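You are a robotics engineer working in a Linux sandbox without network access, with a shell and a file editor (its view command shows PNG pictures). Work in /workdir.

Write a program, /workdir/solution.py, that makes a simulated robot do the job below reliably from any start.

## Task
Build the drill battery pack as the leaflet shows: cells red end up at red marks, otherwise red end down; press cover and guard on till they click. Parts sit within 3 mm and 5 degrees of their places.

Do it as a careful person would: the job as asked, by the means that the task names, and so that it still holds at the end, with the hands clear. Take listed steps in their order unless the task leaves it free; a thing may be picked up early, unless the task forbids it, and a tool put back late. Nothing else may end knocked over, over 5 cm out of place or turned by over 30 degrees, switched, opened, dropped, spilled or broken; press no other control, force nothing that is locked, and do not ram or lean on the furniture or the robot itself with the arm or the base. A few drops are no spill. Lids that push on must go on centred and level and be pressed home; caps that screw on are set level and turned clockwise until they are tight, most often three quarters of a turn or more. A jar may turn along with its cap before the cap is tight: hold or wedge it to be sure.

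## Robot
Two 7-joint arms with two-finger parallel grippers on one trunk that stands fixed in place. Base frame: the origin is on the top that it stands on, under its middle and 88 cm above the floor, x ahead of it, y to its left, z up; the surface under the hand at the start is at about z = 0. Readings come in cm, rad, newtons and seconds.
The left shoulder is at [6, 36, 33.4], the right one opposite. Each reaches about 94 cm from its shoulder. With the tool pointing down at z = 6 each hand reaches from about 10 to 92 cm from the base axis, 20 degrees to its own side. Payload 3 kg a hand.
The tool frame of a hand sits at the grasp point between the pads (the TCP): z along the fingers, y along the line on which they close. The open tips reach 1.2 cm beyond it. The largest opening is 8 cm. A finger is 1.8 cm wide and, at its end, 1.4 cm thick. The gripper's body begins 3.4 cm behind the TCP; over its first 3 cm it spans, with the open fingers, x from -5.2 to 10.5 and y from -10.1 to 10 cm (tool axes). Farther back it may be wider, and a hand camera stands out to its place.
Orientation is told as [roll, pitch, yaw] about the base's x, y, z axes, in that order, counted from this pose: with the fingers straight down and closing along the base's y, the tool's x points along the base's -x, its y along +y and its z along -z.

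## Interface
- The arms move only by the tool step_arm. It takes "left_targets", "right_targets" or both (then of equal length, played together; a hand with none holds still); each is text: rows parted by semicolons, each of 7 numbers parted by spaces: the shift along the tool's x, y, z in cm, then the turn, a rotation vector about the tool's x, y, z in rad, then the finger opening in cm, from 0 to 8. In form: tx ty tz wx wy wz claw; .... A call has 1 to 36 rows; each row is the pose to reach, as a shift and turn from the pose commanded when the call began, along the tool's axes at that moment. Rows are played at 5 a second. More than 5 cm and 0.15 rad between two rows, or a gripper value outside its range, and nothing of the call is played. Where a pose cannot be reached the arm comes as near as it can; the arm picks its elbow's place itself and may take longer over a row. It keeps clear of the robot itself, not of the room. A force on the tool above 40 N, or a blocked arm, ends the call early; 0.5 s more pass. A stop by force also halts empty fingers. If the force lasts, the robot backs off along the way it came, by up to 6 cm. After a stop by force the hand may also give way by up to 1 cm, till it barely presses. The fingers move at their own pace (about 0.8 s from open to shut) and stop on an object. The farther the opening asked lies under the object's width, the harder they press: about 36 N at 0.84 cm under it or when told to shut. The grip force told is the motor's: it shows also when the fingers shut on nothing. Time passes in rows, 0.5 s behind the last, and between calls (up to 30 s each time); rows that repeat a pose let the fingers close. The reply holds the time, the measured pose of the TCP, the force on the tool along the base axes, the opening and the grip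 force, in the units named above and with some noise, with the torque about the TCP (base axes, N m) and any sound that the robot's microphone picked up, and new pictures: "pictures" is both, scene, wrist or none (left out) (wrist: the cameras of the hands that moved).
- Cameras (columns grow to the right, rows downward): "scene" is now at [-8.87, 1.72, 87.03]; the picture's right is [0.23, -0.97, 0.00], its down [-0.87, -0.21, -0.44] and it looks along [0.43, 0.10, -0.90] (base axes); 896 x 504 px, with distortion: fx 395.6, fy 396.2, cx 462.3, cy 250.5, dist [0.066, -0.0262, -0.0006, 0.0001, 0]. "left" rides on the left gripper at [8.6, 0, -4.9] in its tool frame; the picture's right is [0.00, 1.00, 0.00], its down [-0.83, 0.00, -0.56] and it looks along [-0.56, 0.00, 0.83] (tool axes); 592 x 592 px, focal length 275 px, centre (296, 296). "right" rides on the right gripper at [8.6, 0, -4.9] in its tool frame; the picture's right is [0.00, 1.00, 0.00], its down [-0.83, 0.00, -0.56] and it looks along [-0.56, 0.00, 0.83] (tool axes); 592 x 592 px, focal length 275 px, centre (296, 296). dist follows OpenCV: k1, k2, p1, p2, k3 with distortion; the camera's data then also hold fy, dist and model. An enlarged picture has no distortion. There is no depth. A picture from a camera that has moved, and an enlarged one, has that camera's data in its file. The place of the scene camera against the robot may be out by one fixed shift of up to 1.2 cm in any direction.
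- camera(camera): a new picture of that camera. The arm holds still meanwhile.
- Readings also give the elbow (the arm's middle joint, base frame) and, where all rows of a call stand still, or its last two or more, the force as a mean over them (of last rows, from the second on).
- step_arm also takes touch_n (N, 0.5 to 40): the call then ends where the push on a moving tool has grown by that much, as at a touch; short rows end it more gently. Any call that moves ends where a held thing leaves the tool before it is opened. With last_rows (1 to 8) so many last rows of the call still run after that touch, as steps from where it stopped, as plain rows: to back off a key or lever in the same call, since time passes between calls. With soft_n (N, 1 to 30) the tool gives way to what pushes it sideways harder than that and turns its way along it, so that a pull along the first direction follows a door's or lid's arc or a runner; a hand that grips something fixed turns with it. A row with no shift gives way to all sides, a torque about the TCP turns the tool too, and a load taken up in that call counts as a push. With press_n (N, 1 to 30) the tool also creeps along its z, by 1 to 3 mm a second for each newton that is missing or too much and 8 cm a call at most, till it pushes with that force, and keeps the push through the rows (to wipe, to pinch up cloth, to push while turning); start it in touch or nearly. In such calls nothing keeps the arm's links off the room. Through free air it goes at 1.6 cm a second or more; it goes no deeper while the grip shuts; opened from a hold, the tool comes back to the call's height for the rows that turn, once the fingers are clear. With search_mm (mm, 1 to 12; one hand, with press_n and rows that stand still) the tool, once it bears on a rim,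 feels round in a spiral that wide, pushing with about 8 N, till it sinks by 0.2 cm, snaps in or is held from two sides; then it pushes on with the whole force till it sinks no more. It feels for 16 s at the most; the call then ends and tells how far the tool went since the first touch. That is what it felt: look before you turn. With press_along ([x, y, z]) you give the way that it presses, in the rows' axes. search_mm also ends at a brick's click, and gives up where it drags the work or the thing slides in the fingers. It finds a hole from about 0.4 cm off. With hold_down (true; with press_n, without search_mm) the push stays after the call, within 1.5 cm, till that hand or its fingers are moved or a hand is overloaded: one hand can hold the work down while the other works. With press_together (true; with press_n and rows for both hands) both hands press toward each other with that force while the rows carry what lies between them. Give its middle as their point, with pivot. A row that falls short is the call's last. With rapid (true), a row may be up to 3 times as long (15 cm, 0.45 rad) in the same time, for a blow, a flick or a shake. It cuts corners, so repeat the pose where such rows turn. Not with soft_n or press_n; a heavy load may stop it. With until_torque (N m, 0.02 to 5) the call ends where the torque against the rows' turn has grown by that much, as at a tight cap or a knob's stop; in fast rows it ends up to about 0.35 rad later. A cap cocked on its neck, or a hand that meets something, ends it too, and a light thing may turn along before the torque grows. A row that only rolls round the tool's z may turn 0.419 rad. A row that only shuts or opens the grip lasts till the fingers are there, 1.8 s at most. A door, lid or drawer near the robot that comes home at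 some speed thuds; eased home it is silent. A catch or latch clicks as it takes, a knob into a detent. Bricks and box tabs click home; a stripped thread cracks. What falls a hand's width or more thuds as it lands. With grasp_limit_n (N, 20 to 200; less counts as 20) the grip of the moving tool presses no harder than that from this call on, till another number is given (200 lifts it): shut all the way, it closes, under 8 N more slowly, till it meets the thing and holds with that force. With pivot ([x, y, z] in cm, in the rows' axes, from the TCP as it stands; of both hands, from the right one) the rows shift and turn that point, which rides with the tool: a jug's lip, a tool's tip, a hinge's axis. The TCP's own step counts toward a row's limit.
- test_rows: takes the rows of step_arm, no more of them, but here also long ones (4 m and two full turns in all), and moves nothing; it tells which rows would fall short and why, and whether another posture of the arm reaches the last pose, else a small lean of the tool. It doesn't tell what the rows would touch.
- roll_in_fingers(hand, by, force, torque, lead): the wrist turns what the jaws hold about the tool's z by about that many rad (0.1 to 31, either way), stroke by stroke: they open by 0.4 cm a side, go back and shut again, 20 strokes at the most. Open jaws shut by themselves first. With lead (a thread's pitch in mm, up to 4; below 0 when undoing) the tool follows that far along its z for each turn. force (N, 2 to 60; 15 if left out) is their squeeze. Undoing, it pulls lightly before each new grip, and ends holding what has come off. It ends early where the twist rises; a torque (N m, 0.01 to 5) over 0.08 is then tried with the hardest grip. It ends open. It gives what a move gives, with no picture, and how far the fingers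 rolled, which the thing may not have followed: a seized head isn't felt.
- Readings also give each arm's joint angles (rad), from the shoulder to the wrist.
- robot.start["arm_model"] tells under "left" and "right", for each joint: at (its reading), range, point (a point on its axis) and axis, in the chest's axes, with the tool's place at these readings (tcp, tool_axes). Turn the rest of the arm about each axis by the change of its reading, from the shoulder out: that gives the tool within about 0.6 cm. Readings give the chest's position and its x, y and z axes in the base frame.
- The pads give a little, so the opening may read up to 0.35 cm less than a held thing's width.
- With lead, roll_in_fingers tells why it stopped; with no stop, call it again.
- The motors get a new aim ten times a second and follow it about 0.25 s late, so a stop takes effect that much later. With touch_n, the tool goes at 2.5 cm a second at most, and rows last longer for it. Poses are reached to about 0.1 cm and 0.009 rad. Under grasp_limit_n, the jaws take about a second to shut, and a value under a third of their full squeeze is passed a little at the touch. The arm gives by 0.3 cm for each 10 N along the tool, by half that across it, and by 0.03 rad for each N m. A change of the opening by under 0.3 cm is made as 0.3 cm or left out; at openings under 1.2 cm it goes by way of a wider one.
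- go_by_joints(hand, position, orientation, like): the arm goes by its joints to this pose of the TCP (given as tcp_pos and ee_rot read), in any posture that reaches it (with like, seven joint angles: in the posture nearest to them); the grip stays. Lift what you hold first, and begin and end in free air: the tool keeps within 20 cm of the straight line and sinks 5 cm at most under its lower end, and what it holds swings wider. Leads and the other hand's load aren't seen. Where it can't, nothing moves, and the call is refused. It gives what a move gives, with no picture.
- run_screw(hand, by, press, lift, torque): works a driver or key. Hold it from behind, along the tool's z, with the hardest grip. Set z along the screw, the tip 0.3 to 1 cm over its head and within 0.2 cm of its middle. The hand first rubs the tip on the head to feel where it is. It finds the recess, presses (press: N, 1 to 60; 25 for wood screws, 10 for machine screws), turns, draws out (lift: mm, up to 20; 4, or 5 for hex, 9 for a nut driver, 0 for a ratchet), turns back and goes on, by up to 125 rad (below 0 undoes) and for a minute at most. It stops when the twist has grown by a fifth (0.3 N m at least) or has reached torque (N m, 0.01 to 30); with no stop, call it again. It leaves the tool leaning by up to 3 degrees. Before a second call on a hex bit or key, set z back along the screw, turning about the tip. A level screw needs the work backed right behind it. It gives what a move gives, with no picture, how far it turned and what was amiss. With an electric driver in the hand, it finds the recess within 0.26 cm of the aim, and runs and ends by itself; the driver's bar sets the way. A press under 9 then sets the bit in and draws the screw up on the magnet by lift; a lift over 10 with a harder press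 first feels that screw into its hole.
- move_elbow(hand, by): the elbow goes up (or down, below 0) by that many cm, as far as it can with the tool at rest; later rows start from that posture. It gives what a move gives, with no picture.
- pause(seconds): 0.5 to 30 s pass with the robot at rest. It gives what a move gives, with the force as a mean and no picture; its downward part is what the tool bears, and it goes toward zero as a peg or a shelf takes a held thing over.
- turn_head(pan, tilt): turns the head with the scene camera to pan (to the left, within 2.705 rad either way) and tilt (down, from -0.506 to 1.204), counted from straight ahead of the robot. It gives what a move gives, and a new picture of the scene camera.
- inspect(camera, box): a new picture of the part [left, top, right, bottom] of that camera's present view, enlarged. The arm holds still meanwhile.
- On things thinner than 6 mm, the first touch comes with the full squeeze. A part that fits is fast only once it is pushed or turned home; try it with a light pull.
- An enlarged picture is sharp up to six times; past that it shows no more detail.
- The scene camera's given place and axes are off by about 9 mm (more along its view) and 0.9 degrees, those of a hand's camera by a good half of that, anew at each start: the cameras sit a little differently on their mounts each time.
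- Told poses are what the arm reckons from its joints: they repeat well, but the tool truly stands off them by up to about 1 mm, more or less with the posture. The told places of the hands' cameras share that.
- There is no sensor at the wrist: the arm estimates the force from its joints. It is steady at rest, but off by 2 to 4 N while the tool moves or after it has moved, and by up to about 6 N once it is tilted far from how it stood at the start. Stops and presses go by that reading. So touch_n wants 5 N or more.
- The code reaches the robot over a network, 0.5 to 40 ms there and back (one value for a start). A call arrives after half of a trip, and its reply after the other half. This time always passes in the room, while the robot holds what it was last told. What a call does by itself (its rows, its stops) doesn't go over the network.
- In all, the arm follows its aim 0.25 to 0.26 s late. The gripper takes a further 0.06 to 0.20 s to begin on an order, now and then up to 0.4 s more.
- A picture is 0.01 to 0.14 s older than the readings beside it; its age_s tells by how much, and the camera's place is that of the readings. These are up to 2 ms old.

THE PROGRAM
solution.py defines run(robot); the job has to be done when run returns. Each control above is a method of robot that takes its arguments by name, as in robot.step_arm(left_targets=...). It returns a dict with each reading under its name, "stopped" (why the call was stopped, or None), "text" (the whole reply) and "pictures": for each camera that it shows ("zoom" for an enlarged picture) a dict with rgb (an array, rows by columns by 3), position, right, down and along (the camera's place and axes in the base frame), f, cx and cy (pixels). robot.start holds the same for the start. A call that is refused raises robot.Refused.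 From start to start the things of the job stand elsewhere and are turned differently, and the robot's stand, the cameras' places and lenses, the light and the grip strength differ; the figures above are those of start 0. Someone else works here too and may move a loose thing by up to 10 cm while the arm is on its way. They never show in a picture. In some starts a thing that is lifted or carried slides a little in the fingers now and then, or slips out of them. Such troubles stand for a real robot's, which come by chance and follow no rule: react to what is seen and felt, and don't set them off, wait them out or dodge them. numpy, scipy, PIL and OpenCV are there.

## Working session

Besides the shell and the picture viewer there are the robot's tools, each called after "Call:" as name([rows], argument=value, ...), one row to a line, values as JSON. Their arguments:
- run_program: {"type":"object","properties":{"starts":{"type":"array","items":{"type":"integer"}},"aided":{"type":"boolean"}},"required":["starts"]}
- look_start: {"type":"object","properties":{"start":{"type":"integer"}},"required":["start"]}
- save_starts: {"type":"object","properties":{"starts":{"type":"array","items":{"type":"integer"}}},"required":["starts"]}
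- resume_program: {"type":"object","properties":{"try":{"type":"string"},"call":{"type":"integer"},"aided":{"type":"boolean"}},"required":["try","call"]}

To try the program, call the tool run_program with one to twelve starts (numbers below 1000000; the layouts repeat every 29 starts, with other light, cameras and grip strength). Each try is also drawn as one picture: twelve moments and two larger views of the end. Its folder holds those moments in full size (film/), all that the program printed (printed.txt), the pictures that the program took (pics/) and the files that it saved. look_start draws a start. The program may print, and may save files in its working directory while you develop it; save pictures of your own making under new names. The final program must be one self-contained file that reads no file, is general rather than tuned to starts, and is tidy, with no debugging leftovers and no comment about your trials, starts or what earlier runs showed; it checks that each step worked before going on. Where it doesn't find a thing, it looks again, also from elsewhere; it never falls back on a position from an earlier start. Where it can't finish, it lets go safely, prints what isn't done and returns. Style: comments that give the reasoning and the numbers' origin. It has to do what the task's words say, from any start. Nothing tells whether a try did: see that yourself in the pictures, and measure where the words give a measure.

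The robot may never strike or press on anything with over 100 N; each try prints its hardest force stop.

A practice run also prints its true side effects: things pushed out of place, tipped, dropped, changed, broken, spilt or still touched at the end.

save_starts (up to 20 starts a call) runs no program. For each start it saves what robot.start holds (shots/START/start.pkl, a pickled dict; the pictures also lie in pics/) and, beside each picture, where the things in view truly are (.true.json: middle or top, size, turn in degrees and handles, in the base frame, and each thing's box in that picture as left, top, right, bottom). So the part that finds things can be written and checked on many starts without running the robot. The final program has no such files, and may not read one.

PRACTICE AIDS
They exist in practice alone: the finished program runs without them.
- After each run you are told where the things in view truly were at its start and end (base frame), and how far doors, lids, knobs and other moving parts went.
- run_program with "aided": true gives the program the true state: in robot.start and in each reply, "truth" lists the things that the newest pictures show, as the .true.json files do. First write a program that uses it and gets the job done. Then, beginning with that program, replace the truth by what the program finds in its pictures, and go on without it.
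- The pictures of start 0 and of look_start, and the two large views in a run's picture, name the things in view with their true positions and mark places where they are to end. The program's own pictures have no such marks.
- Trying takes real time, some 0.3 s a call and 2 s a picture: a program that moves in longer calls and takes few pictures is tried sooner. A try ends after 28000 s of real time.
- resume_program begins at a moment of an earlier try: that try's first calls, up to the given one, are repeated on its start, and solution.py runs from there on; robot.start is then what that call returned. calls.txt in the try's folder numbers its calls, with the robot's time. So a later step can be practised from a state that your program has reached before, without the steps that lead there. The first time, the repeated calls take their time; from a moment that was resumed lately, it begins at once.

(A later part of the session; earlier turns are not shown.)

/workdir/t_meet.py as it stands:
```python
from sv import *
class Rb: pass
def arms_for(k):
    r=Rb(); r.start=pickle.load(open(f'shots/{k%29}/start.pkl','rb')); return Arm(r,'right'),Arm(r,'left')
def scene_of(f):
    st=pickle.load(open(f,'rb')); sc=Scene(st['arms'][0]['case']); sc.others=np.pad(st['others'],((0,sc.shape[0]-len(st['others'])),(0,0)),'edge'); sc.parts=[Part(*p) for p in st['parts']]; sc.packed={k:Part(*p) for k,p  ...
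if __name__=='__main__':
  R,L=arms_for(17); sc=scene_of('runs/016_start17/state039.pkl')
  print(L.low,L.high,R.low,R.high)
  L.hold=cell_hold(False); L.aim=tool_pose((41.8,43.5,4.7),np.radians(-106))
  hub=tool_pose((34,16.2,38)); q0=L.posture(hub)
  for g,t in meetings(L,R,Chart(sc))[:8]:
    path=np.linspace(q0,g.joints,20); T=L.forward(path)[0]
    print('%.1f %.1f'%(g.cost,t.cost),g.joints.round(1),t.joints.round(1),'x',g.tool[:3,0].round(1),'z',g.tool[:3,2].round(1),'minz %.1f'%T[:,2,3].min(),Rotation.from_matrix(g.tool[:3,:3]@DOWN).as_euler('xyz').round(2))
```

View /workdir/tmp/a.png

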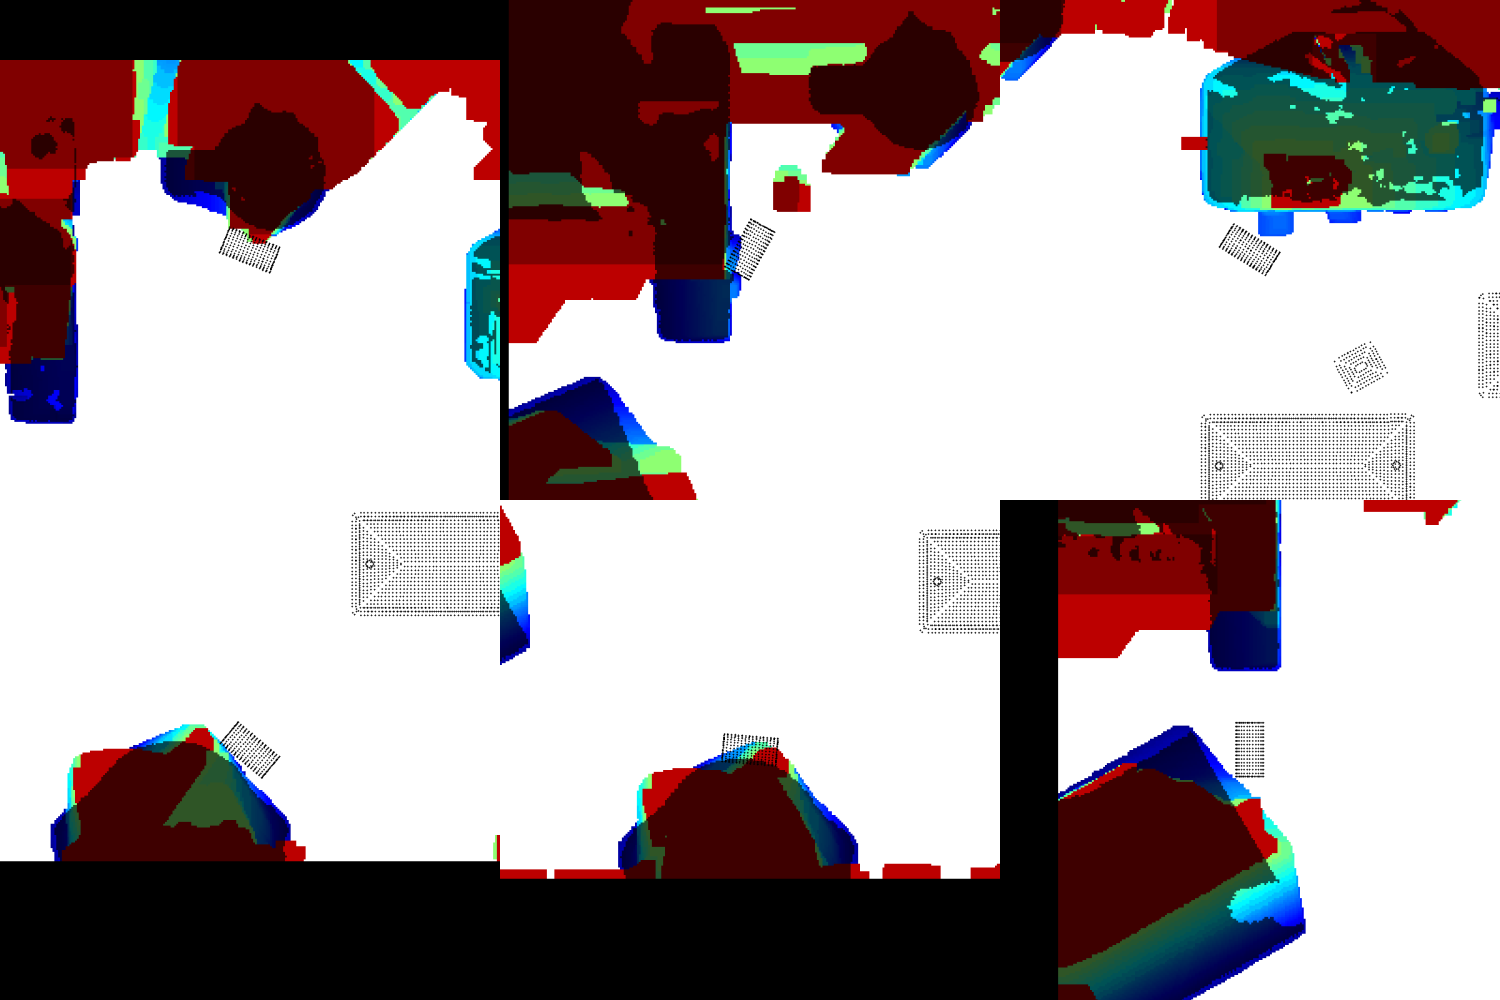

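```bash
cd /workdir && cmp solution.py bak/final_A.py && echo "solution == final_A" && wc -l solution.py && diff -r src bak/src_run045 | head -200
```

```text
solution == final_A
2089 solution.py
diff -r src/e_plan.py bak/src_run045/e_plan.py
261,306d260
< def sweeps(scene, plate, cell):
<     """The strokes with which the link plate's long edge can rake a cell into the open: cost, first pose and move.
< 
<     The plate reaches 10 beyond the hand, and is flat enough to pass under whatever hangs over the cell.
<     """
<     foot = np.r_[cell.frame[:2, 3], apply(cell.frame, skin('cell', 0.8))[:, 2].min()]
<     local = abs(apply(inverse(cell.frame), np.dstack([scene.places, np.full(scene.shape, cell.frame[2, 3])])))
<     low = copy(scene)                                   # only what stands at the plate's height
<     low.others = scene.others * ~(scene.free[np.searchsorted(scene.LEVELS, foot[2] + CELL_R)]
<                                   | (local < (CELL_R + 0.3, CELL_R + 0.3, CELL_HALF + 0.3)).all(-1))
<     above, below = Chart(scene, [plate, cell]), Chart(low, [plate, cell])
<     # A hand wants up to 12 between a cell and anything high enough for its body to meet.
<     wants = np.maximum(12 - scene.GRAIN * ndimage.distance_transform_edt(above.layers[0].reshape(scene.shape) < 4), 0)
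<     found, distances = [], np.arange(0, 20, 0.5)
<     for way, side in product(spun(shift(*foot), 24), (0, PI)):              # the stroke goes along its y
<         moves, strokes = distances[:, None] * way[:3, 1], []
<         # The edge starts clear of the cell's corners and meets it at half height. The farther its
<         # end reaches past the cell's middle, the less likely the cell is to slip round it.
<         for run_up, past in product((3, 6), (1.6, 1, 0.4)):
<             start = way @ shift(0, -run_up - PLATE_HALF[1], CELL_R + 0.1) @ turn(z=side) @ shift(PLATE_HALF[0] - past)
<             points = apply(start, skin('plate', 0.8)) + moves[:, None]
<             spots = foot + (0, 0, 0.4) + np.maximum(distances - run_up + CELL_HALF, 0)[:, None] * way[:3, 1]
<             rooms = np.minimum.accumulate(np.minimum(below.room(points, 0), 5 * below.room(spots[:, None], 0)))
<             ends = FINGER_COSTS[above.room(points, 0)]                      # it comes and goes straight from above
<             costs = FINGER_COSTS[rooms] + ends[0] + ends + wants.flat[above.index(spots)] + 0.1 * distances - 3 * past
<             costs[distances < run_up + 3] = np.inf
<             strokes.append((costs.min(), start, moves[costs.argmin()]))
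<         found.append(min(strokes, key=lambda stroke: stroke[0]))
<     return sorted(found, key=lambda stroke: stroke[0])
< 
< 
< def best_sweep(arms, scene, plate, cells, avoid):
<     """The cheapest stroke that a hand can make with the plate: the plate's route, first pose and move; or None."""
<     chart, best, limit = Chart(scene, [plate]), None, WORST_COST
<     for cost, start, move in [stroke for cell in cells for stroke in sweeps(scene, plate, cell)[:12]]:
<         route = cost < limit and best_route(arms, scene, [plate], [start], avoid, limit - cost)
<         if route:
<             _, arm, hold, _, _ = route.place
<             stands = [best_stand(arm, hold, [shift(*share * move) @ start], hold.width, chart, avoid=avoid)
<                       for share in np.linspace(0, 1, 6)]
<             cost += route.cost - route.place.cost + max(stand.cost for stand in stands)
<             if cost < limit:
<                 best, limit = (route, start, move), cost
<     return best
< 
< 
diff -r src/f_job.py bak/src_run045/f_job.py
582,596d581
<     def rake(self, cells):
<         """Rakes out a cell that no hand can get near with the link plate, and puts that back where it lay."""
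<         plate = next((part for part in self.scene.parts if part.kind == 'plate'), None)
<         sweep = plate and best_sweep(self.arms, self.scene, plate, cells, self.avoid)
<         if not sweep:
<             return
<         (route, start, move), home = sweep, plate.frame
<         arm = self.fetch(route)
<         self.avoid.append((arm.side, route.place.tool))                     # another time, another stroke
<         tool = self.bring_above(arm, [start])
<         if not self.glide(arm, tool, shift(*move) @ tool, pace=0.3, hold=1, touch_n=TOUCH):
<             self.glide(arm, at_height(tool, arm.aim[2, 3]), pace=1)         # back to where it can rise
<         self.glide(arm, shift(*-0.5 * unit(move)) @ arm.aim, pace=0.3, touch_n=TOUCH)
<         self.set_aside(arm, [home])
< 
639,641c624
<                 if kind == 'cell':
<                     self.rake(parts)
<                 raise Lost(f'no hand can take the {kind} where it lay')
---
>                 raise Lost(f'no hand can take the {kind}')
```

```bash
cd /workdir && cat t_rake.py
```

```text
# t_rake.py K [x y heading] : the strokes for the last cell of a stored state
from t_dry import *
def desc(s):
    z=s.tool[:3,2]; return '%s c%.1f tilt%.2f yaw%.0f tcp %s'%(s.arm.side[0].upper(),s.cost,np.arccos(np.clip(-z[2],-1,1)),np.degrees(np.arctan2(-s.tool[1,0],-s.tool[0,0])),s.tool[:3,3].round(1))
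def full(f):
    job,k=job_of(f); st=pickle.load(open(f,'rb')); sc=job.scene
    sc.free=np.unpackbits(st['free'])[:sc.free.size].reshape(sc.free.shape).astype(bool); return job
def draw(sc,cell,sw,K=3):
    H=sc.others; im=cv2.applyColorMap(np.uint8(np.clip(H/35,0,1)*255),cv2.COLORMAP_JET).copy(); im[H==0]=255
    im[(H>0)&~sc.free[4]]//=3
    im=cv2.resize(im,None,fx=K,fy=K,interpolation=cv2.INTER_NEAREST)
    things=[(p.kind,p.frame,(0,0,0)) for p in sc.parts+[Part('case',sc.case)]]
    if sw: things+=[('plate',sw[1],(255,0,255)),('plate',shift(*sw[2])@sw[1],(0,160,0))]
    for kind,fr,col in things:
        for q in apply(fr,skin(kind,.3)):
            u=(q[:2]-CORNER)/sc.GRAIN*K; cv2.circle(im,(int(u[1]),int(u[0])),1,col,-1)
    u=((cell.frame[:2,3]-CORNER)/.15*K).astype(int); im=np.pad(im,((400,400),(400,400),(0,0)))
    return cv2.resize(im[u[0]:u[0]+800,u[1]:u[1]+800][::-1,::-1],(500,500),interpolation=cv2.INTER_AREA)
def test(f,*xyh):
    job=full(f if not f.isdigit() else f'tmp/st/start{f}/state.pkl'); sc=job.scene
    cells=[p for p in sc.parts if p.kind=='cell']
    if xyh:
        for st in job.steps_left()[:len(cells)-1]: sc.parts.remove(cells.pop()); sc.packed[st]=Part('cell',job.seats(st)[0])
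        x,y,h=xyh; cells[0].frame=shift(x,y,1.1+.9*sc.inside(BOARD,np.array([x,y])))@turn(z=np.radians(h))@turn(y=PI/2)
    plate=[p for p in sc.parts if p.kind=='plate'][0]; t0=time.time()
    S=sweeps(sc,plate,cells[0]); print(f,cells[0].frame[:3,3].round(1),'%.0fs'%(time.time()-t0),[('%.1f'%c,m[:2].round(0).tolist()) for c,s,m in S[:6]])
    sw=best_sweep(job.arms,sc,plate,cells,[])
    print('   ',sw and (desc(sw[0].pick),desc(sw[0].place),sw[2].round(1)),'%.0fs'%(time.time()-t0),flush=True)
    return draw(sc,cells[0],sw)
if __name__=='__main__':
    ims=[test(*[a if i==0 else float(a) for i,a in enumerate(arg.split(','))]) for arg in sys.argv[1:]]
    while len(ims)%3: ims.append(ims[0]*0)
    cv2.imwrite('tmp/a.png',np.vstack([np.hstack(ims[i:i+3]) for i in range(0,len(ims),3)]))
```

```bash
cd /workdir && cat src/e_plan.py
```

```text
# ---------------------------------------------------------------- planning

# A way to hold a part: its pose in the tool frame, its width between the pads, how much wider the
# fingers open to take it, and a cost.
Hold = namedtuple('Hold', 'frame width gap cost')
Hold.opening = property(lambda hold: min(hold.width + hold.gap, 8))
# A pose of one arm for taking or leaving a part.
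Stand = namedtuple('Stand', 'cost arm hold tool joints')
NOWHERE = Stand(np.inf, None, None, None, None)
# Which part to move, and the stands at which that begins and ends.
Route = namedtuple('Route', 'cost part pick place')

# Room for the fingertips along a cell: half its length, and less than stands out of a pocket.
CELL_GRIP = 2.2
# Gaps. With the narrow one a finger fits between the two rows of cells, the loose one spans the
# guard's diagonal, and the full one opens the hand all the way.
NARROW, WIDE, LOOSE, FULL = 0.6, 1.4, 2.6, 8
PITCHES = (0, 0.25, -0.25, -0.35, 0.45, -0.45, -0.53, 0.65, 0.75)
# Costs for keeping none, one, two, ... of the chart's margins.
FINGER_COSTS = np.array([np.inf, 1.5, 0.6, 0.1, 0, 0])
HAND_COSTS = np.array([np.inf, 8, 3, 1, 0.3, 0])
HANDOVER_COST, DETOUR_COST, WORST_COST = 2.5, 3, 30
# A finger that pushes a part starts this far short of it, and moves it by once or twice the width
# of the box on the hand's back.
RUN_UP, SHOVES = 0.5, (3.5, 7.0)


def tip_depth(pitch):
    """How far the fingertips' lowest edge lies under the TCP, with 0.25 to spare."""
    return TIP * np.cos(pitch) + 0.9 * abs(np.sin(pitch)) + 0.25


def cell_hold(red_free, lean=0.0, offset=0.0, grip=CELL_GRIP):
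    """A cell held by one end; the other end leans this far from the tool's z, away from the camera."""
    frame = turn(y=-lean) @ shift(offset, 0, CELL_HALF - grip + tip_depth(lean)) @ turn(x=0 if red_free else PI)
    return Hold(frame, 2 * CELL_R, WIDE, 0.0)


def box_of(guard):
    """The guard as a box on whichever face it lies: its middle in its own frame, z turned up, and its half size."""
    axes = max((turn(x=x * PI / 2, y=y * PI / 2) for x, y in ((0, 0), (2, 0), (1, 0), (-1, 0), (0, 1), (0, -1))),
               key=lambda axes: (guard.frame @ axes)[2, 2])
    return middle('guard') @ axes, abs(axes[:3, :3].T) @ (*GUARD_HALF, GUARD_TOP / 2)


def box_hold(box, half, quarter, pitch=0.0, rise=0.0, back=0.0):
    """A box held from above, 2 deep at most. The grip may be higher, or set back to where the hand leans."""
    place = back * np.sign(pitch), 0, max(half[2] - 2, tip_depth(pitch) - half[2]) + rise
    return Hold(inverse(box @ turn(z=quarter * PI / 2) @ tool_pose(place, 0, pitch)), 2 * half[1 - quarter % 2], WIDE,
                4 * pitch ** 2 + 4 * rise + 2.5 * back)


def holds(part):
    """The ways to hold a part as it lies. Leaning gains reach and room; a deep grip outlasts a slide."""
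    if part.kind == 'cell' and part.upright:
        ways = [cell_hold(part.frame[2, 2] < 0, lean)._replace(cost=4 * lean ** 2 + 2 * (lean < 0))
                for lean in (0, 0.25, -0.2, 0.45, -0.45, 0.65)]
    elif part.kind == 'cell':
        pitches, grips = (0, 0.15, 0.25, 0.32, 0.36, 0.4, 0.44, 0.6, 0.8), (2.6, CELL_GRIP, 1.9, 1.6)
        ways = [cell_hold(red_free, PI / 2 - pitch, tip_depth(pitch) - CELL_R + rise, grip)
                ._replace(cost=2 * pitch ** 2 + 4 * rise + 2 * abs(CELL_GRIP - grip))
                for pitch, rise, grip, red_free in product(pitches, (0, 0.3, 0.5), grips, (False, True))]
    elif part.kind == 'guard':
        box, half = box_of(part)                        # on its side it is taken high, to be set down foot first
        ways = [box_hold(box, half, quarter, pitch, rise + 1.5 * (half[2] - GUARD_TOP / 2), back)
                for pitch, rise, back, quarter in product(PITCHES, (0, 0.35, 0.6), (0, 0.8, 1.5), range(4))
                if pitch or not back]
    else:
        x, half, _, low, high, _ = SHAPES[part.kind][-1]    # the tower or the chimney
        ways = [box_hold(shift(x, 0, (low + high) / 2), (*half, (high - low) / 2), quarter, pitch)
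                for pitch, quarter in product(PITCHES, range(4))]
    sweepable = part.kind == 'guard' or part.kind == 'cell' and not part.upright
    extra = {NARROW: 3, LOOSE: 3, FULL: 4} if sweepable else {NARROW: 3}
    return ways + [way._replace(gap=gap, cost=way.cost + cost) for gap, cost in extra.items() for way in ways]


def alike(part, hold):
    """The poses as which a part can be taken from above with this hold, and their costs.

    A cell looks the same in many. And fingers that are wide apart may come down askew or off to
    one side, where the hand has more room, since they turn and sweep a light part as they close.
    """
    ways = [(part.frame, 0)]
    if part.kind == 'cell' and part.upright:
        ways = [(frame, 0) for frame in spun(part.frame, 24)]
    elif part.kind == 'cell':
        level = part.frame @ turn(z=np.arctan2(-part.frame[2, 1], -part.frame[2, 0]))   # its x points down
        yaws = {LOOSE: (0.2, -0.2, 0.4, -0.4), FULL: (0, 0.08, -0.08, 0.16, -0.16)}.get(hold.gap, (0,))
        ways = [(level @ turn(x=yaw) @ turn(z=roll), 6 * yaw ** 2) for yaw in yaws for roll in (0, 0.08, -0.08)]
    elif part.kind == 'guard' and hold.gap >= LOOSE:    # far askew, it would jam on two corners and spring out later
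        box = box_of(part)[0]
        now = part.frame @ box
        may_tip = hold.gap == FULL and now[2, 2] < 0.99     # it leans on an edge, and is swept
        ways = [(shift(*now[:3, 3]) @ turn(z=heading(now) + yaw) @ inverse(box), 24 * yaw ** 2 + 4 * may_tip)
                for yaw in np.linspace(-0.6, 0.6, 13)]
    if hold.gap == FULL:
        aside = ((hold.opening - hold.width) / 2 - RUN_UP) * hold.frame[1, :3]          # along the tool's y
        ways = [(frame @ shift(*share * aside), cost) for frame, cost in ways for share in (0.6, -0.6, 1, -1)]
    return zip(*ways)


def catches_more(scene, part, hold, frames):
    """For each of a part's frames, whether the closing fingers would catch a neighbour as well."""
    near = [apply(other.frame, skin(other.kind, 0.8)) for other in scene.parts
            if other is not part and length(other.frame[:2, 3] - part.frame[:2, 3]) < 16]
    if hold.gap < LOOSE or not near:
        return False
    points = apply_all(hold.frame @ np.linalg.inv(frames), np.concatenate(near))
    return (abs(points) < (1, hold.opening / 2, TIP)).all(-1).any(-1)


def stand_costs(tools, opening, chart):
    """The costs of poses of the tool for coming close to things."""
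    return (FINGER_COSTS[chart.room(apply_all(tools, finger_points(opening)), 0)]
            + HAND_COSTS[chart.room(apply_all(tools, HAND_POINTS))])


def headroom(points, height, chart):
    """How many of the chart's margins stay clear straight above these points, from a height on."""
    return chart.room(np.maximum(points, (-np.inf, -np.inf, height)), 0)


def sidestep(tool, hold, kind, chart):
    """The level shift that takes a part, just raised, from under whatever hangs over it or the shut fingers."""
    load, hand = apply(tool @ hold.frame, skin(kind, 0.8)), apply(tool, HAND_POINTS)
    held = np.r_[load, apply(tool, finger_points(hold.width))]
    best, most = np.zeros(3), (headroom(held, load[:, 2].max(), chart), np.inf)
    for distance, way in product((1.2, 2.4, 3.6), spun(np.eye(4), 16)) if most[0] < 3 else ():
        move = distance * way[:3, 0]
        rooms = chart.room(held + move, 0), chart.room(hand + np.linspace(0, move, 7)[1:, None], 0).min()
        if (min(rooms), max(rooms)) > most:
            best, most = move, (min(rooms), max(rooms))
    return best


def best_stand(arm, hold, frames, opening, chart, limit=WORST_COST, avoid=(), extras=0):
    """The cheapest clear and reachable pose with the held part at one of the frames, which may cost extras.

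    Room is quick to look up and postures are slow to find, so the search goes in the order of
    room and ends where no later pose can gain 0.4 on the best one.
    """
    tools = np.reshape(frames, (-1, 4, 4)) @ inverse(hold.frame)
    span = np.linalg.norm(apply_all(tools, arm.flange[None])[:, 0] - arm.pivots[0], axis=1)
    possible = (span < 86) & (tools[:, 2, 2] < 0.9)     # stretched out, the arm spans 86 to its flange
    tools, span = tools[possible], span[possible]
    if not len(tools):
        return NOWHERE
    costs = (stand_costs(tools, opening, chart) + arm.crowding(tools)
             + np.broadcast_to(extras, possible.shape)[possible]
             + 4 * np.maximum(tools[:, 2, 2], 0)                                # pointing up, the wrist hangs low
             + 0.1 * (1 - tools[:, :3, 0] @ arm.aim[:3, 0]))                    # a short turn is quicker
    for side, tried in avoid:                           # after a failure, another turn of the hand, then the other arm
        if side == arm.side:
            costs += 5 * (np.linalg.norm((tools - tried) * (5, 5, 5, 1), axis=(1, 2)) < 2.5)
            costs += 2 * (np.linalg.norm(tools[:, :3, 3] - tried[:3, 3], axis=1) < 4)
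    best = NOWHERE
    for k in np.argsort(costs + 0.01 * abs(span - 50)):
        if costs[k] + 0.4 > min(best.cost, limit):
            break
        strain, joints = arm.descent(tools[k], chart, min(best.cost, limit) - costs[k])
        if joints is not None:
            best = Stand(costs[k] + strain, arm, hold, tools[k], joints)
    return best


def bare_stand(arms, tools, opening, chart, avoid=()):
    """The cheapest of these poses for either empty hand."""
    return min((best_stand(arm, Hold(np.eye(4), opening, 0, 0), tools, opening, chart, avoid=avoid) for arm in arms),
               key=lambda stand: stand.cost)


def free_end(kind, hold):
    """1 if a held part's z points away from the hand, else -1."""
    return np.sign(hold.frame[:3, 2] @ (hold.frame @ middle(kind))[:3, 3])


def other_end(kind, hold):
    """How the second hand holds a part that it has taken by the free end.

    On the guard it has the other two sides. On a cell 0.4 is left between the hands' fingertips.
    """
    if kind == 'guard':
        return box_hold(middle(kind), (*GUARD_HALF, GUARD_TOP / 2), int(abs(hold.frame[1, 1]) > 0.7))
    way = free_end(kind, hold)
    tips = way * apply(inverse(hold.frame), [(-0.9, 0, TIP), (0.9, 0, TIP)])[:, 2]
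    return cell_hold(way < 0, grip=min(CELL_GRIP, CELL_HALF - tips.max() - 0.15))


def best_route(arms, scene, parts, goals, avoid, limit=WORST_COST, exact=True):
    """The cheapest route of one of the parts to one of the goals, or None.

    If the two stands are of different arms, the part changes hands in between, which turns it over.
    """
    chart, best, places = Chart(scene), None, {}

    def place_for(arm, hold):
        key = arm.side, hold.frame.round(3).tobytes()
        if key not in places:
            places[key] = best_stand(arm, hold, goals, hold.width + NARROW / 2, chart)
        return places[key]

    def serves(part, hold):
        # The guard is too small to show its lean in the fingers, so for the pack it is taken level, square and centred.
        return not exact or part.kind != 'guard' or (part.frame[2, 2] > 0.997 and hold.gap < LOOSE
                                                     and length(inverse(hold.frame)[:2, 3]) < 0.1)

    def changes_hands(part):
        return (False, True) if part.kind == 'cell' else (part.kind == 'guard' and part.frame[2, 2] < -0.7,)

    parts = sorted(parts, key=lambda part: length(part.frame[:2, 3] - scene.case[:2, 3]))
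    options = [(hold.cost + HANDOVER_COST * (giver is not taker), part, hold, giver, taker)
               for part in parts for hold in holds(part) for giver, taker in product(arms, arms)
               if serves(part, hold) and (giver is not taker) in changes_hands(part)]
    for cost, part, hold, giver, taker in sorted(options, key=lambda option: option[0]):
        if cost + 0.4 > limit:
            break
        place = place_for(taker, hold if giver is taker else other_end(part.kind, hold))
        cost += place.cost
        if cost + 0.4 < limit:
            frames, extras = alike(part, hold)
            extras = np.where(catches_more(scene, part, hold, frames), np.inf, extras)
            pick = best_stand(giver, hold, frames, hold.opening, chart, limit - cost, avoid, extras)
            if pick.arm:
                limit = cost + pick.cost
                best = Route(limit, part, pick, place)
    return best


def shoves(arms, scene, part, avoid):
    """The stands from which one finger of the open hand can push a part aside, each with the way it goes.

    The hand is then off to one side, and higher than in a grip, the more so as it rolls onto that
    finger. So it keeps clear of what hangs over the part.
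    """
    if part.kind in ('plate', 'cover') or part.kind == 'cell' and part.upright:
        return []
    chart, found = Chart(scene, [part]), []
    centre = (part.frame @ middle(part.kind))[:3, 3]
    for way in spun(shift(*centre) @ turn(z=heading(scene.case)), 12):      # the push goes along its y
        body = apply(inverse(way) @ part.frame, skin(part.kind, 0.8))
        # The fingertip's lowest corner pushes, best low down and at the part's middle. A finger's
        # face lies 4 from the hand's middle, and its back 5.4.
        options = list(product((0, 0.8, -0.8), (-0.5, -0.15, 0.2), ((4, 0), (4, 0.3), (-5.4, 0)), (0, PI), PITCHES))
        tools = np.array([way @ shift(x, body[:, 1].min() - RUN_UP, z) @ turn(x=roll)
                          @ tool_pose((0, face, 0), yaw, pitch) @ shift(0.9 * np.sign(pitch), 0, -TIP)
                          for x, z, (face, roll), yaw, pitch in options])
        costs, worst = np.array([0.5 * abs(x) + z + 0.5 + 2 * roll for x, z, (_, roll), _, _ in options]), 0
        for distance in np.arange(0, RUN_UP + max(SHOVES) + 0.1, 0.5):
            moved = shift(*distance * way[:3, 1])
            worst = np.maximum(worst, stand_costs(moved @ tools, 8, chart))
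            if distance - RUN_UP in SHOVES and chart.room(apply(moved @ way, 0.5 * body), 0):   # room for the part too
                least = (costs + worst).min()
                stand = bare_stand(arms, tools[costs + worst < least + 0.5], 8, chart, avoid)
                if stand.arm:
                    found.append((stand._replace(cost=max(stand.cost, least)), (distance - RUN_UP) * way[:3, 1]))
    return found


def sweeps(scene, plate, cell):
    """The strokes with which the link plate's long edge can rake a cell into the open: cost, first pose and move.

    The plate reaches 10 beyond the hand, and is flat enough to pass under whatever hangs over the cell.
    """
    foot = np.r_[cell.frame[:2, 3], apply(cell.frame, skin('cell', 0.8))[:, 2].min()]
    local = abs(apply(inverse(cell.frame), np.dstack([scene.places, np.full(scene.shape, cell.frame[2, 3])])))
    low = copy(scene)                                   # only what stands at the plate's height
    low.others = scene.others * ~(scene.free[np.searchsorted(scene.LEVELS, foot[2] + CELL_R)]
                                  | (local < (CELL_R + 0.3, CELL_R + 0.3, CELL_HALF + 0.3)).all(-1))
    above, below = Chart(scene, [plate, cell]), Chart(low, [plate, cell])
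    # A hand wants up to 12 between a cell and anything high enough for its body to meet.
    wants = np.maximum(12 - scene.GRAIN * ndimage.distance_transform_edt(above.layers[0].reshape(scene.shape) < 4), 0)
    found, distances = [], np.arange(0, 20, 0.5)
    for way, side in product(spun(shift(*foot), 24), (0, PI)):              # the stroke goes along its y
        moves, strokes = distances[:, None] * way[:3, 1], []
        # The edge starts clear of the cell's corners and meets it at half height. The farther its
        # end reaches past the cell's middle, the less likely the cell is to slip round it.
        for run_up, past in product((3, 6), (1.6, 1, 0.4)):
            start = way @ shift(0, -run_up - PLATE_HALF[1], CELL_R + 0.1) @ turn(z=side) @ shift(PLATE_HALF[0] - past)
            points = apply(start, skin('plate', 0.8)) + moves[:, None]
            spots = foot + (0, 0, 0.4) + np.maximum(distances - run_up + CELL_HALF, 0)[:, None] * way[:3, 1]
            rooms = np.minimum.accumulate(np.minimum(below.room(points, 0), 5 * below.room(spots[:, None], 0)))
            ends = FINGER_COSTS[above.room(points, 0)]                      # it comes and goes straight from above
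            costs = FINGER_COSTS[rooms] + ends[0] + ends + wants.flat[above.index(spots)] + 0.1 * distances - 3 * past
            costs[distances < run_up + 3] = np.inf
            strokes.append((costs.min(), start, moves[costs.argmin()]))
        found.append(min(strokes, key=lambda stroke: stroke[0]))
    return sorted(found, key=lambda stroke: stroke[0])


def best_sweep(arms, scene, plate, cells, avoid):
    """The cheapest stroke that a hand can make with the plate: the plate's route, first pose and move; or None."""
    chart, best, limit = Chart(scene, [plate]), None, WORST_COST
    for cost, start, move in [stroke for cell in cells for stroke in sweeps(scene, plate, cell)[:12]]:
        route = cost < limit and best_route(arms, scene, [plate], [start], avoid, limit - cost)
        if route:
            _, arm, hold, _, _ = route.place
            stands = [best_stand(arm, hold, [shift(*share * move) @ start], hold.width, chart, avoid=avoid)
                      for share in np.linspace(0, 1, 6)]
            cost += route.cost - route.place.cost + max(stand.cost for stand in stands)
            if cost < limit:
                best, limit = (route, start, move), cost
    return best


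def meetings(giver, taker, chart):
    """Pairs of stands, the easiest first, at which the taker has the free end of the giver's load."""
    hold = other_end(giver.load.kind, giver.hold)
    body = cKDTree(apply(inverse(giver.hold.frame), HAND_POINTS))
    rolls = [roll for roll in (0, PI)                   # the hands stay 1.5 cm apart
             if body.query(apply(turn(z=roll) @ inverse(hold.frame), HAND_POINTS))[0].min() > 1.5]
    # The free end points across to the taker's side, midway between the two arms.
    across = np.sign(taker.pivots[0, 1]) * free_end(giver.load.kind, giver.hold)
    found = []
    for slope, slant, (x, z) in product((0, 0.5, -0.5), (0, 0.5, -0.5), ((38, 30), (34, 32))):
        if sum(give.cost + take.cost < 2.5 for give, take in found) > 3:
            break
        for frame in spun(shift(x, 0, z) @ turn(z=slant) @ turn(x=slope - across * PI / 2), 8):
            give = best_stand(giver, giver.hold, [frame], 4, chart, 5)
            if give.arm:
                take = best_stand(taker, hold, [frame @ turn(z=roll) for roll in rolls], 4, chart, 5)
                if take.arm:
                    found.append((give, take))
    return sorted(found, key=lambda pair: pair[0].cost + pair[1].cost)


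def free_spots(arms, scene, part, anyhow=False):
    """Poses for a part on level wood, where a hand can take it again: fit for use, or else anyhow."""
    chart = Chart(scene, [part])
    grid = apply(at_height(scene.case, 0), block((-40, 44), (-6, 22), (0, 0), 1.5))
    axes = turn(z=heading(scene.case))
    half = np.add(SHAPES[part.kind][0][1], 0.5 if part.kind in ('plate', 'cover') else 1.3)
    plan = grid[:, None] + apply(axes, block((-half[0], half[0]), (-half[1], half[1]), (0.3, 0.3), 0.8))
    on_board = scene.inside(BOARD, plan)
    grid[:, 2] = BOARD_TOP * on_board.any(1)
    plan[..., 2] += grid[:, 2:]
    grid = grid[(chart.room(plan, 0) > 1) & (on_board.all(1) == on_board.any(1))]
    turns = [np.array([shift(*spot) for spot in grid]) @ way @ tool_pose((0, 0, tip_depth(0))) for way in spun(axes, 4)]
    costs = np.minimum([stand_costs(tools, 5, chart) + np.min([arm.crowding(tools) for arm in arms], 0)
                        for tools in turns], 3)
    # The best turn of the hand counts most. Among equal spots, the one midway between the arms wins.
    costs = 3 * costs.min(0) + costs.sum(0) + np.linalg.norm(grid[:, :2] - (36, 5), axis=1) / 15
    spots = []
    for spot in grid[np.argsort(costs)]:
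        if len(spots) < 4 and all(length(spot - other) > 5 for other in spots):
            spots.append(spot)
    rests = [turn()]
    if part.kind == 'cell':
        rests += [turn(x=PI)] + [turn(y=PI / 2)] * anyhow
    elif part.kind == 'guard' and abs(part.frame[2, 2]) < 0.7:  # from its side it is stood on one edge, and falls flat
        rests = [way @ turn(x=0.6) @ inverse(way) for way in spun(turn(), 4)]
    elif part.kind == 'guard' and anyhow:
        rests += [turn(x=PI)]
    rests = [shift(z=-apply(rest, skin(part.kind, 0.8))[:, 2].min()) @ rest for rest in rests]
    return [frame @ rest for spot in spots for rest in rests
            for frame in spun(shift(*spot) @ axes, 12 if part.kind in ('cell', 'guard') else 2)]
```

```bash
cd /workdir && cat t_dry.py | head -60; ls tmp/st | head -50; cat tmp/mk3.py; history 2>/dev/null | tail -5; ls -t /tmp/bash_jobs.*/ | head -12
```

```text
# kinematic dry run of the whole job on a stored state: finds travel troubles. t_dry.py [-v] statepkl|K ...
from t_meet import *
exec(open('/workdir/src/f_job.py').read())
V='-v' in sys.argv
LOGS=[]
def say(*a):
    LOGS.append(' '.join(map(str,a)))
    if V: print(*a,flush=True)
class Refused(Exception): pass
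def fglide(s,*goals,pace=3.0,hold=0,**o):
    for row in s.rows(goals,max(pace,3)):
        q=s.postures(row)
        if not len(q): say('   glide short',s.side,row[:3,3].round(1)); s.reply={'stopped':None,'text':''}; return False
        s.joints=q[np.argmin(((q-s.joints)**2).sum(1)+0.02*s.strain(q))]; s.tool=s.aim=row
    s.opening=s.hold.width if s.load else s.grip
    s.reply={'stopped':None,'text':''}; return True
def fswing(s,goal,j):
    s.tool=s.aim=goal; s.joints=j; s.reply={'stopped':None,'text':''}; s.nsw=getattr(s,'nsw',0)+1
    if V: print('    swing',s.side[0],goal[:3,3].round(1),j.round(1))
    return True
Arm.glide,Arm.swing=fglide,fswing
Arm.can_glide=lambda s,*g: all(len(s.postures(x)) for x in g)
Arm.look=lambda s,*a: None
def fpush(s,*a,**k): s.clicks+=1
Arm.push=fpush
Scene.refit=lambda s,view,part:(part.frame,1.0)
Scene.carve=lambda s,v: None
Job.find_held=lambda s,a,b: True
Job.confirm=lambda s,a,p: None
Job.check_cells=lambda s: (s.visit(s.right,TOP_VIEW,s.right.case[:2,3]) or say('  no top view'),[])[1]
Job.look_again=lambda s,f: None
def fgrasp(s,arm,part,hold): arm.load,arm.hold,arm.first_hold=part,hold,hold; arm.opening=hold.width
Job.grasp=fgrasp
_ti=Trouble.__init__
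def _t(s,*a): say('  TROUBLE',*a,CUR.get('goal','')); Exception.__init__(s,*a)
Trouble.__init__=_t
CUR={}
_tv=Job.travel
def tv(s,arm,goal,joints=None):
    CUR['goal']='from %s to %s z%s x%s %s'%(arm.aim[:3,3].round(1),goal[:3,3].round(1),goal[:3,2].round(2),goal[:3,0].round(2),None if joints is None else joints.round(1)); CUR['a']=(s,arm,goal,joints)
    n=getattr(arm,'nsw',0); _tv(s,arm,goal,joints); CUR['hub']=CUR.get('hub',0)+(getattr(arm,'nsw',0)-n>1)
Job.travel=tv
_fe=Job.fetch
def fe(s,r):
    if V: print(' route %.1f'%r.cost,r.part.kind,r.part.frame[:3,3].round(1),r.pick.arm.side,r.place.arm.side)
    return _fe(s,r)
Job.fetch=fe
def job_of(f):
    sc=scene_of(f); k=int(f.split('start')[1].split('/')[0])
    r=Rb(); r.Refused=Refused; r.start=pickle.load(open(f'shots/{k%29}/start.pkl','rb')); job=Job(r); job.scene=sc
    job.red_up={(c,r):(c%2==0)==(r<0) for r in (1,-1) for c in range(-2,3)}
    for a in job.arms:
        a.case=sc.case; a.tool=a.aim=tool_pose((28,1.55*a.pivots[0,1],48)); a.joints=a.posture(a.tool); a.parked=True
    return job,k
if __name__=='__main__':
    import builtins
    for f in [a for a in sys.argv[1:] if a!='-v']:
        if f.isdigit(): f=f'tmp/st/start{f}/state.pkl'
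        job,k=job_of(f); LOGS.clear(); CUR.clear(); t0=time.time()
        P=builtins.print; builtins.print=lambda *a,**kw: None if str(a[0]).startswith('Trouble:') else P(*a,**kw)
start0
start113
start118
start119
start124
start136
start178
start179
start180
start185
start186
start189
start190
start191
start199
start2
start206
start266
start287
start30
start306
start310
start32
start34
start35
start351
start36
start37
start38
start39
start40
start42
start43
start48
start49
start51
start52
start55
start56
start57
start60
start84
start89
# mk3.py rundir ncells first_later_pic : replays the survey, then finds parts anew in the late wide views
import sys; sys.path.insert(0,'/workdir')
from t_sv import *
d=sys.argv[1]; n=int(sys.argv[2]); first=int(sys.argv[3]); last=int(sys.argv[4])
import t_sv
def rv(d):
    out=[]; side='l'
    for f in sorted(glob.glob(d+'/pics/*.json')):
        k,name=os.path.basename(f)[:-5].split('_')
        if not 0<int(k)<70: continue
        if name!='zoom': side=name[0]
        p=json.load(open(f)); p['rgb']=np.array(Image.open(f[:-4]+'png').convert('RGB'))
        axes=Rotation.from_matrix(np.array([p['right'],p['down'],p['along']]).T).as_matrix()@CAMERA_AXES.T
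        v=View(p,pose(p['position']-axes@CAMERA_PLACE,axes),8,None); v.side=side; out.append(v)
    return out
t_sv.run_views=rv
job,views=replay(d); sc=job.scene
late=[]; extra=[]
for f in sorted(glob.glob(d+'/pics/*.json')):
    name=os.path.basename(f)[:-5]; k,side=name.split('_')
    if side in('left','right') and (first<=int(k)<=last or k in sys.argv[5:]):
        p=json.load(open(f)); p['rgb']=np.array(Image.open(f[:-4]+'png').convert('RGB'))
        axes=Rotation.from_matrix(np.array([p['right'],p['down'],p['along']]).T).as_matrix()@CAMERA_AXES.T
        (extra if k in sys.argv[5:] else late).append(View(p,pose(p['position']-axes@CAMERA_PLACE,axes),8,getattr(job,side).camera))
steps=[(c,r) for r in (1,-1) for c in range(-2,3)][:10-n]
sc.packed={(c,r):Part('cell',sc.case@shift(c*PITCH,r*ROW,0.15)) for c,r in steps}
print(len(late),job.find_parts(late,[]))
sc.carve(extra)
print([(p.kind,p.frame[:3,3].round(1),p.frame[:3,2].round(2)) for p in sc.parts])
f='tmp/st/start%s/state.pkl'%d.split('start')[1]; st=pickle.load(open(f,'rb'))
st['done']={k:(p.kind,p.frame) for k,p in sc.packed.items()}; st['others']=sc.others; st['parts']=[(p.kind,p.frame) for p in sc.parts]; st['free']=np.packbits(sc.free)
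pickle.dump(st,open(f,'wb'))
cde42f209a8b
010288ef2152
2865153197c8
f35f6647b4d2
9c96e5de2e70
```

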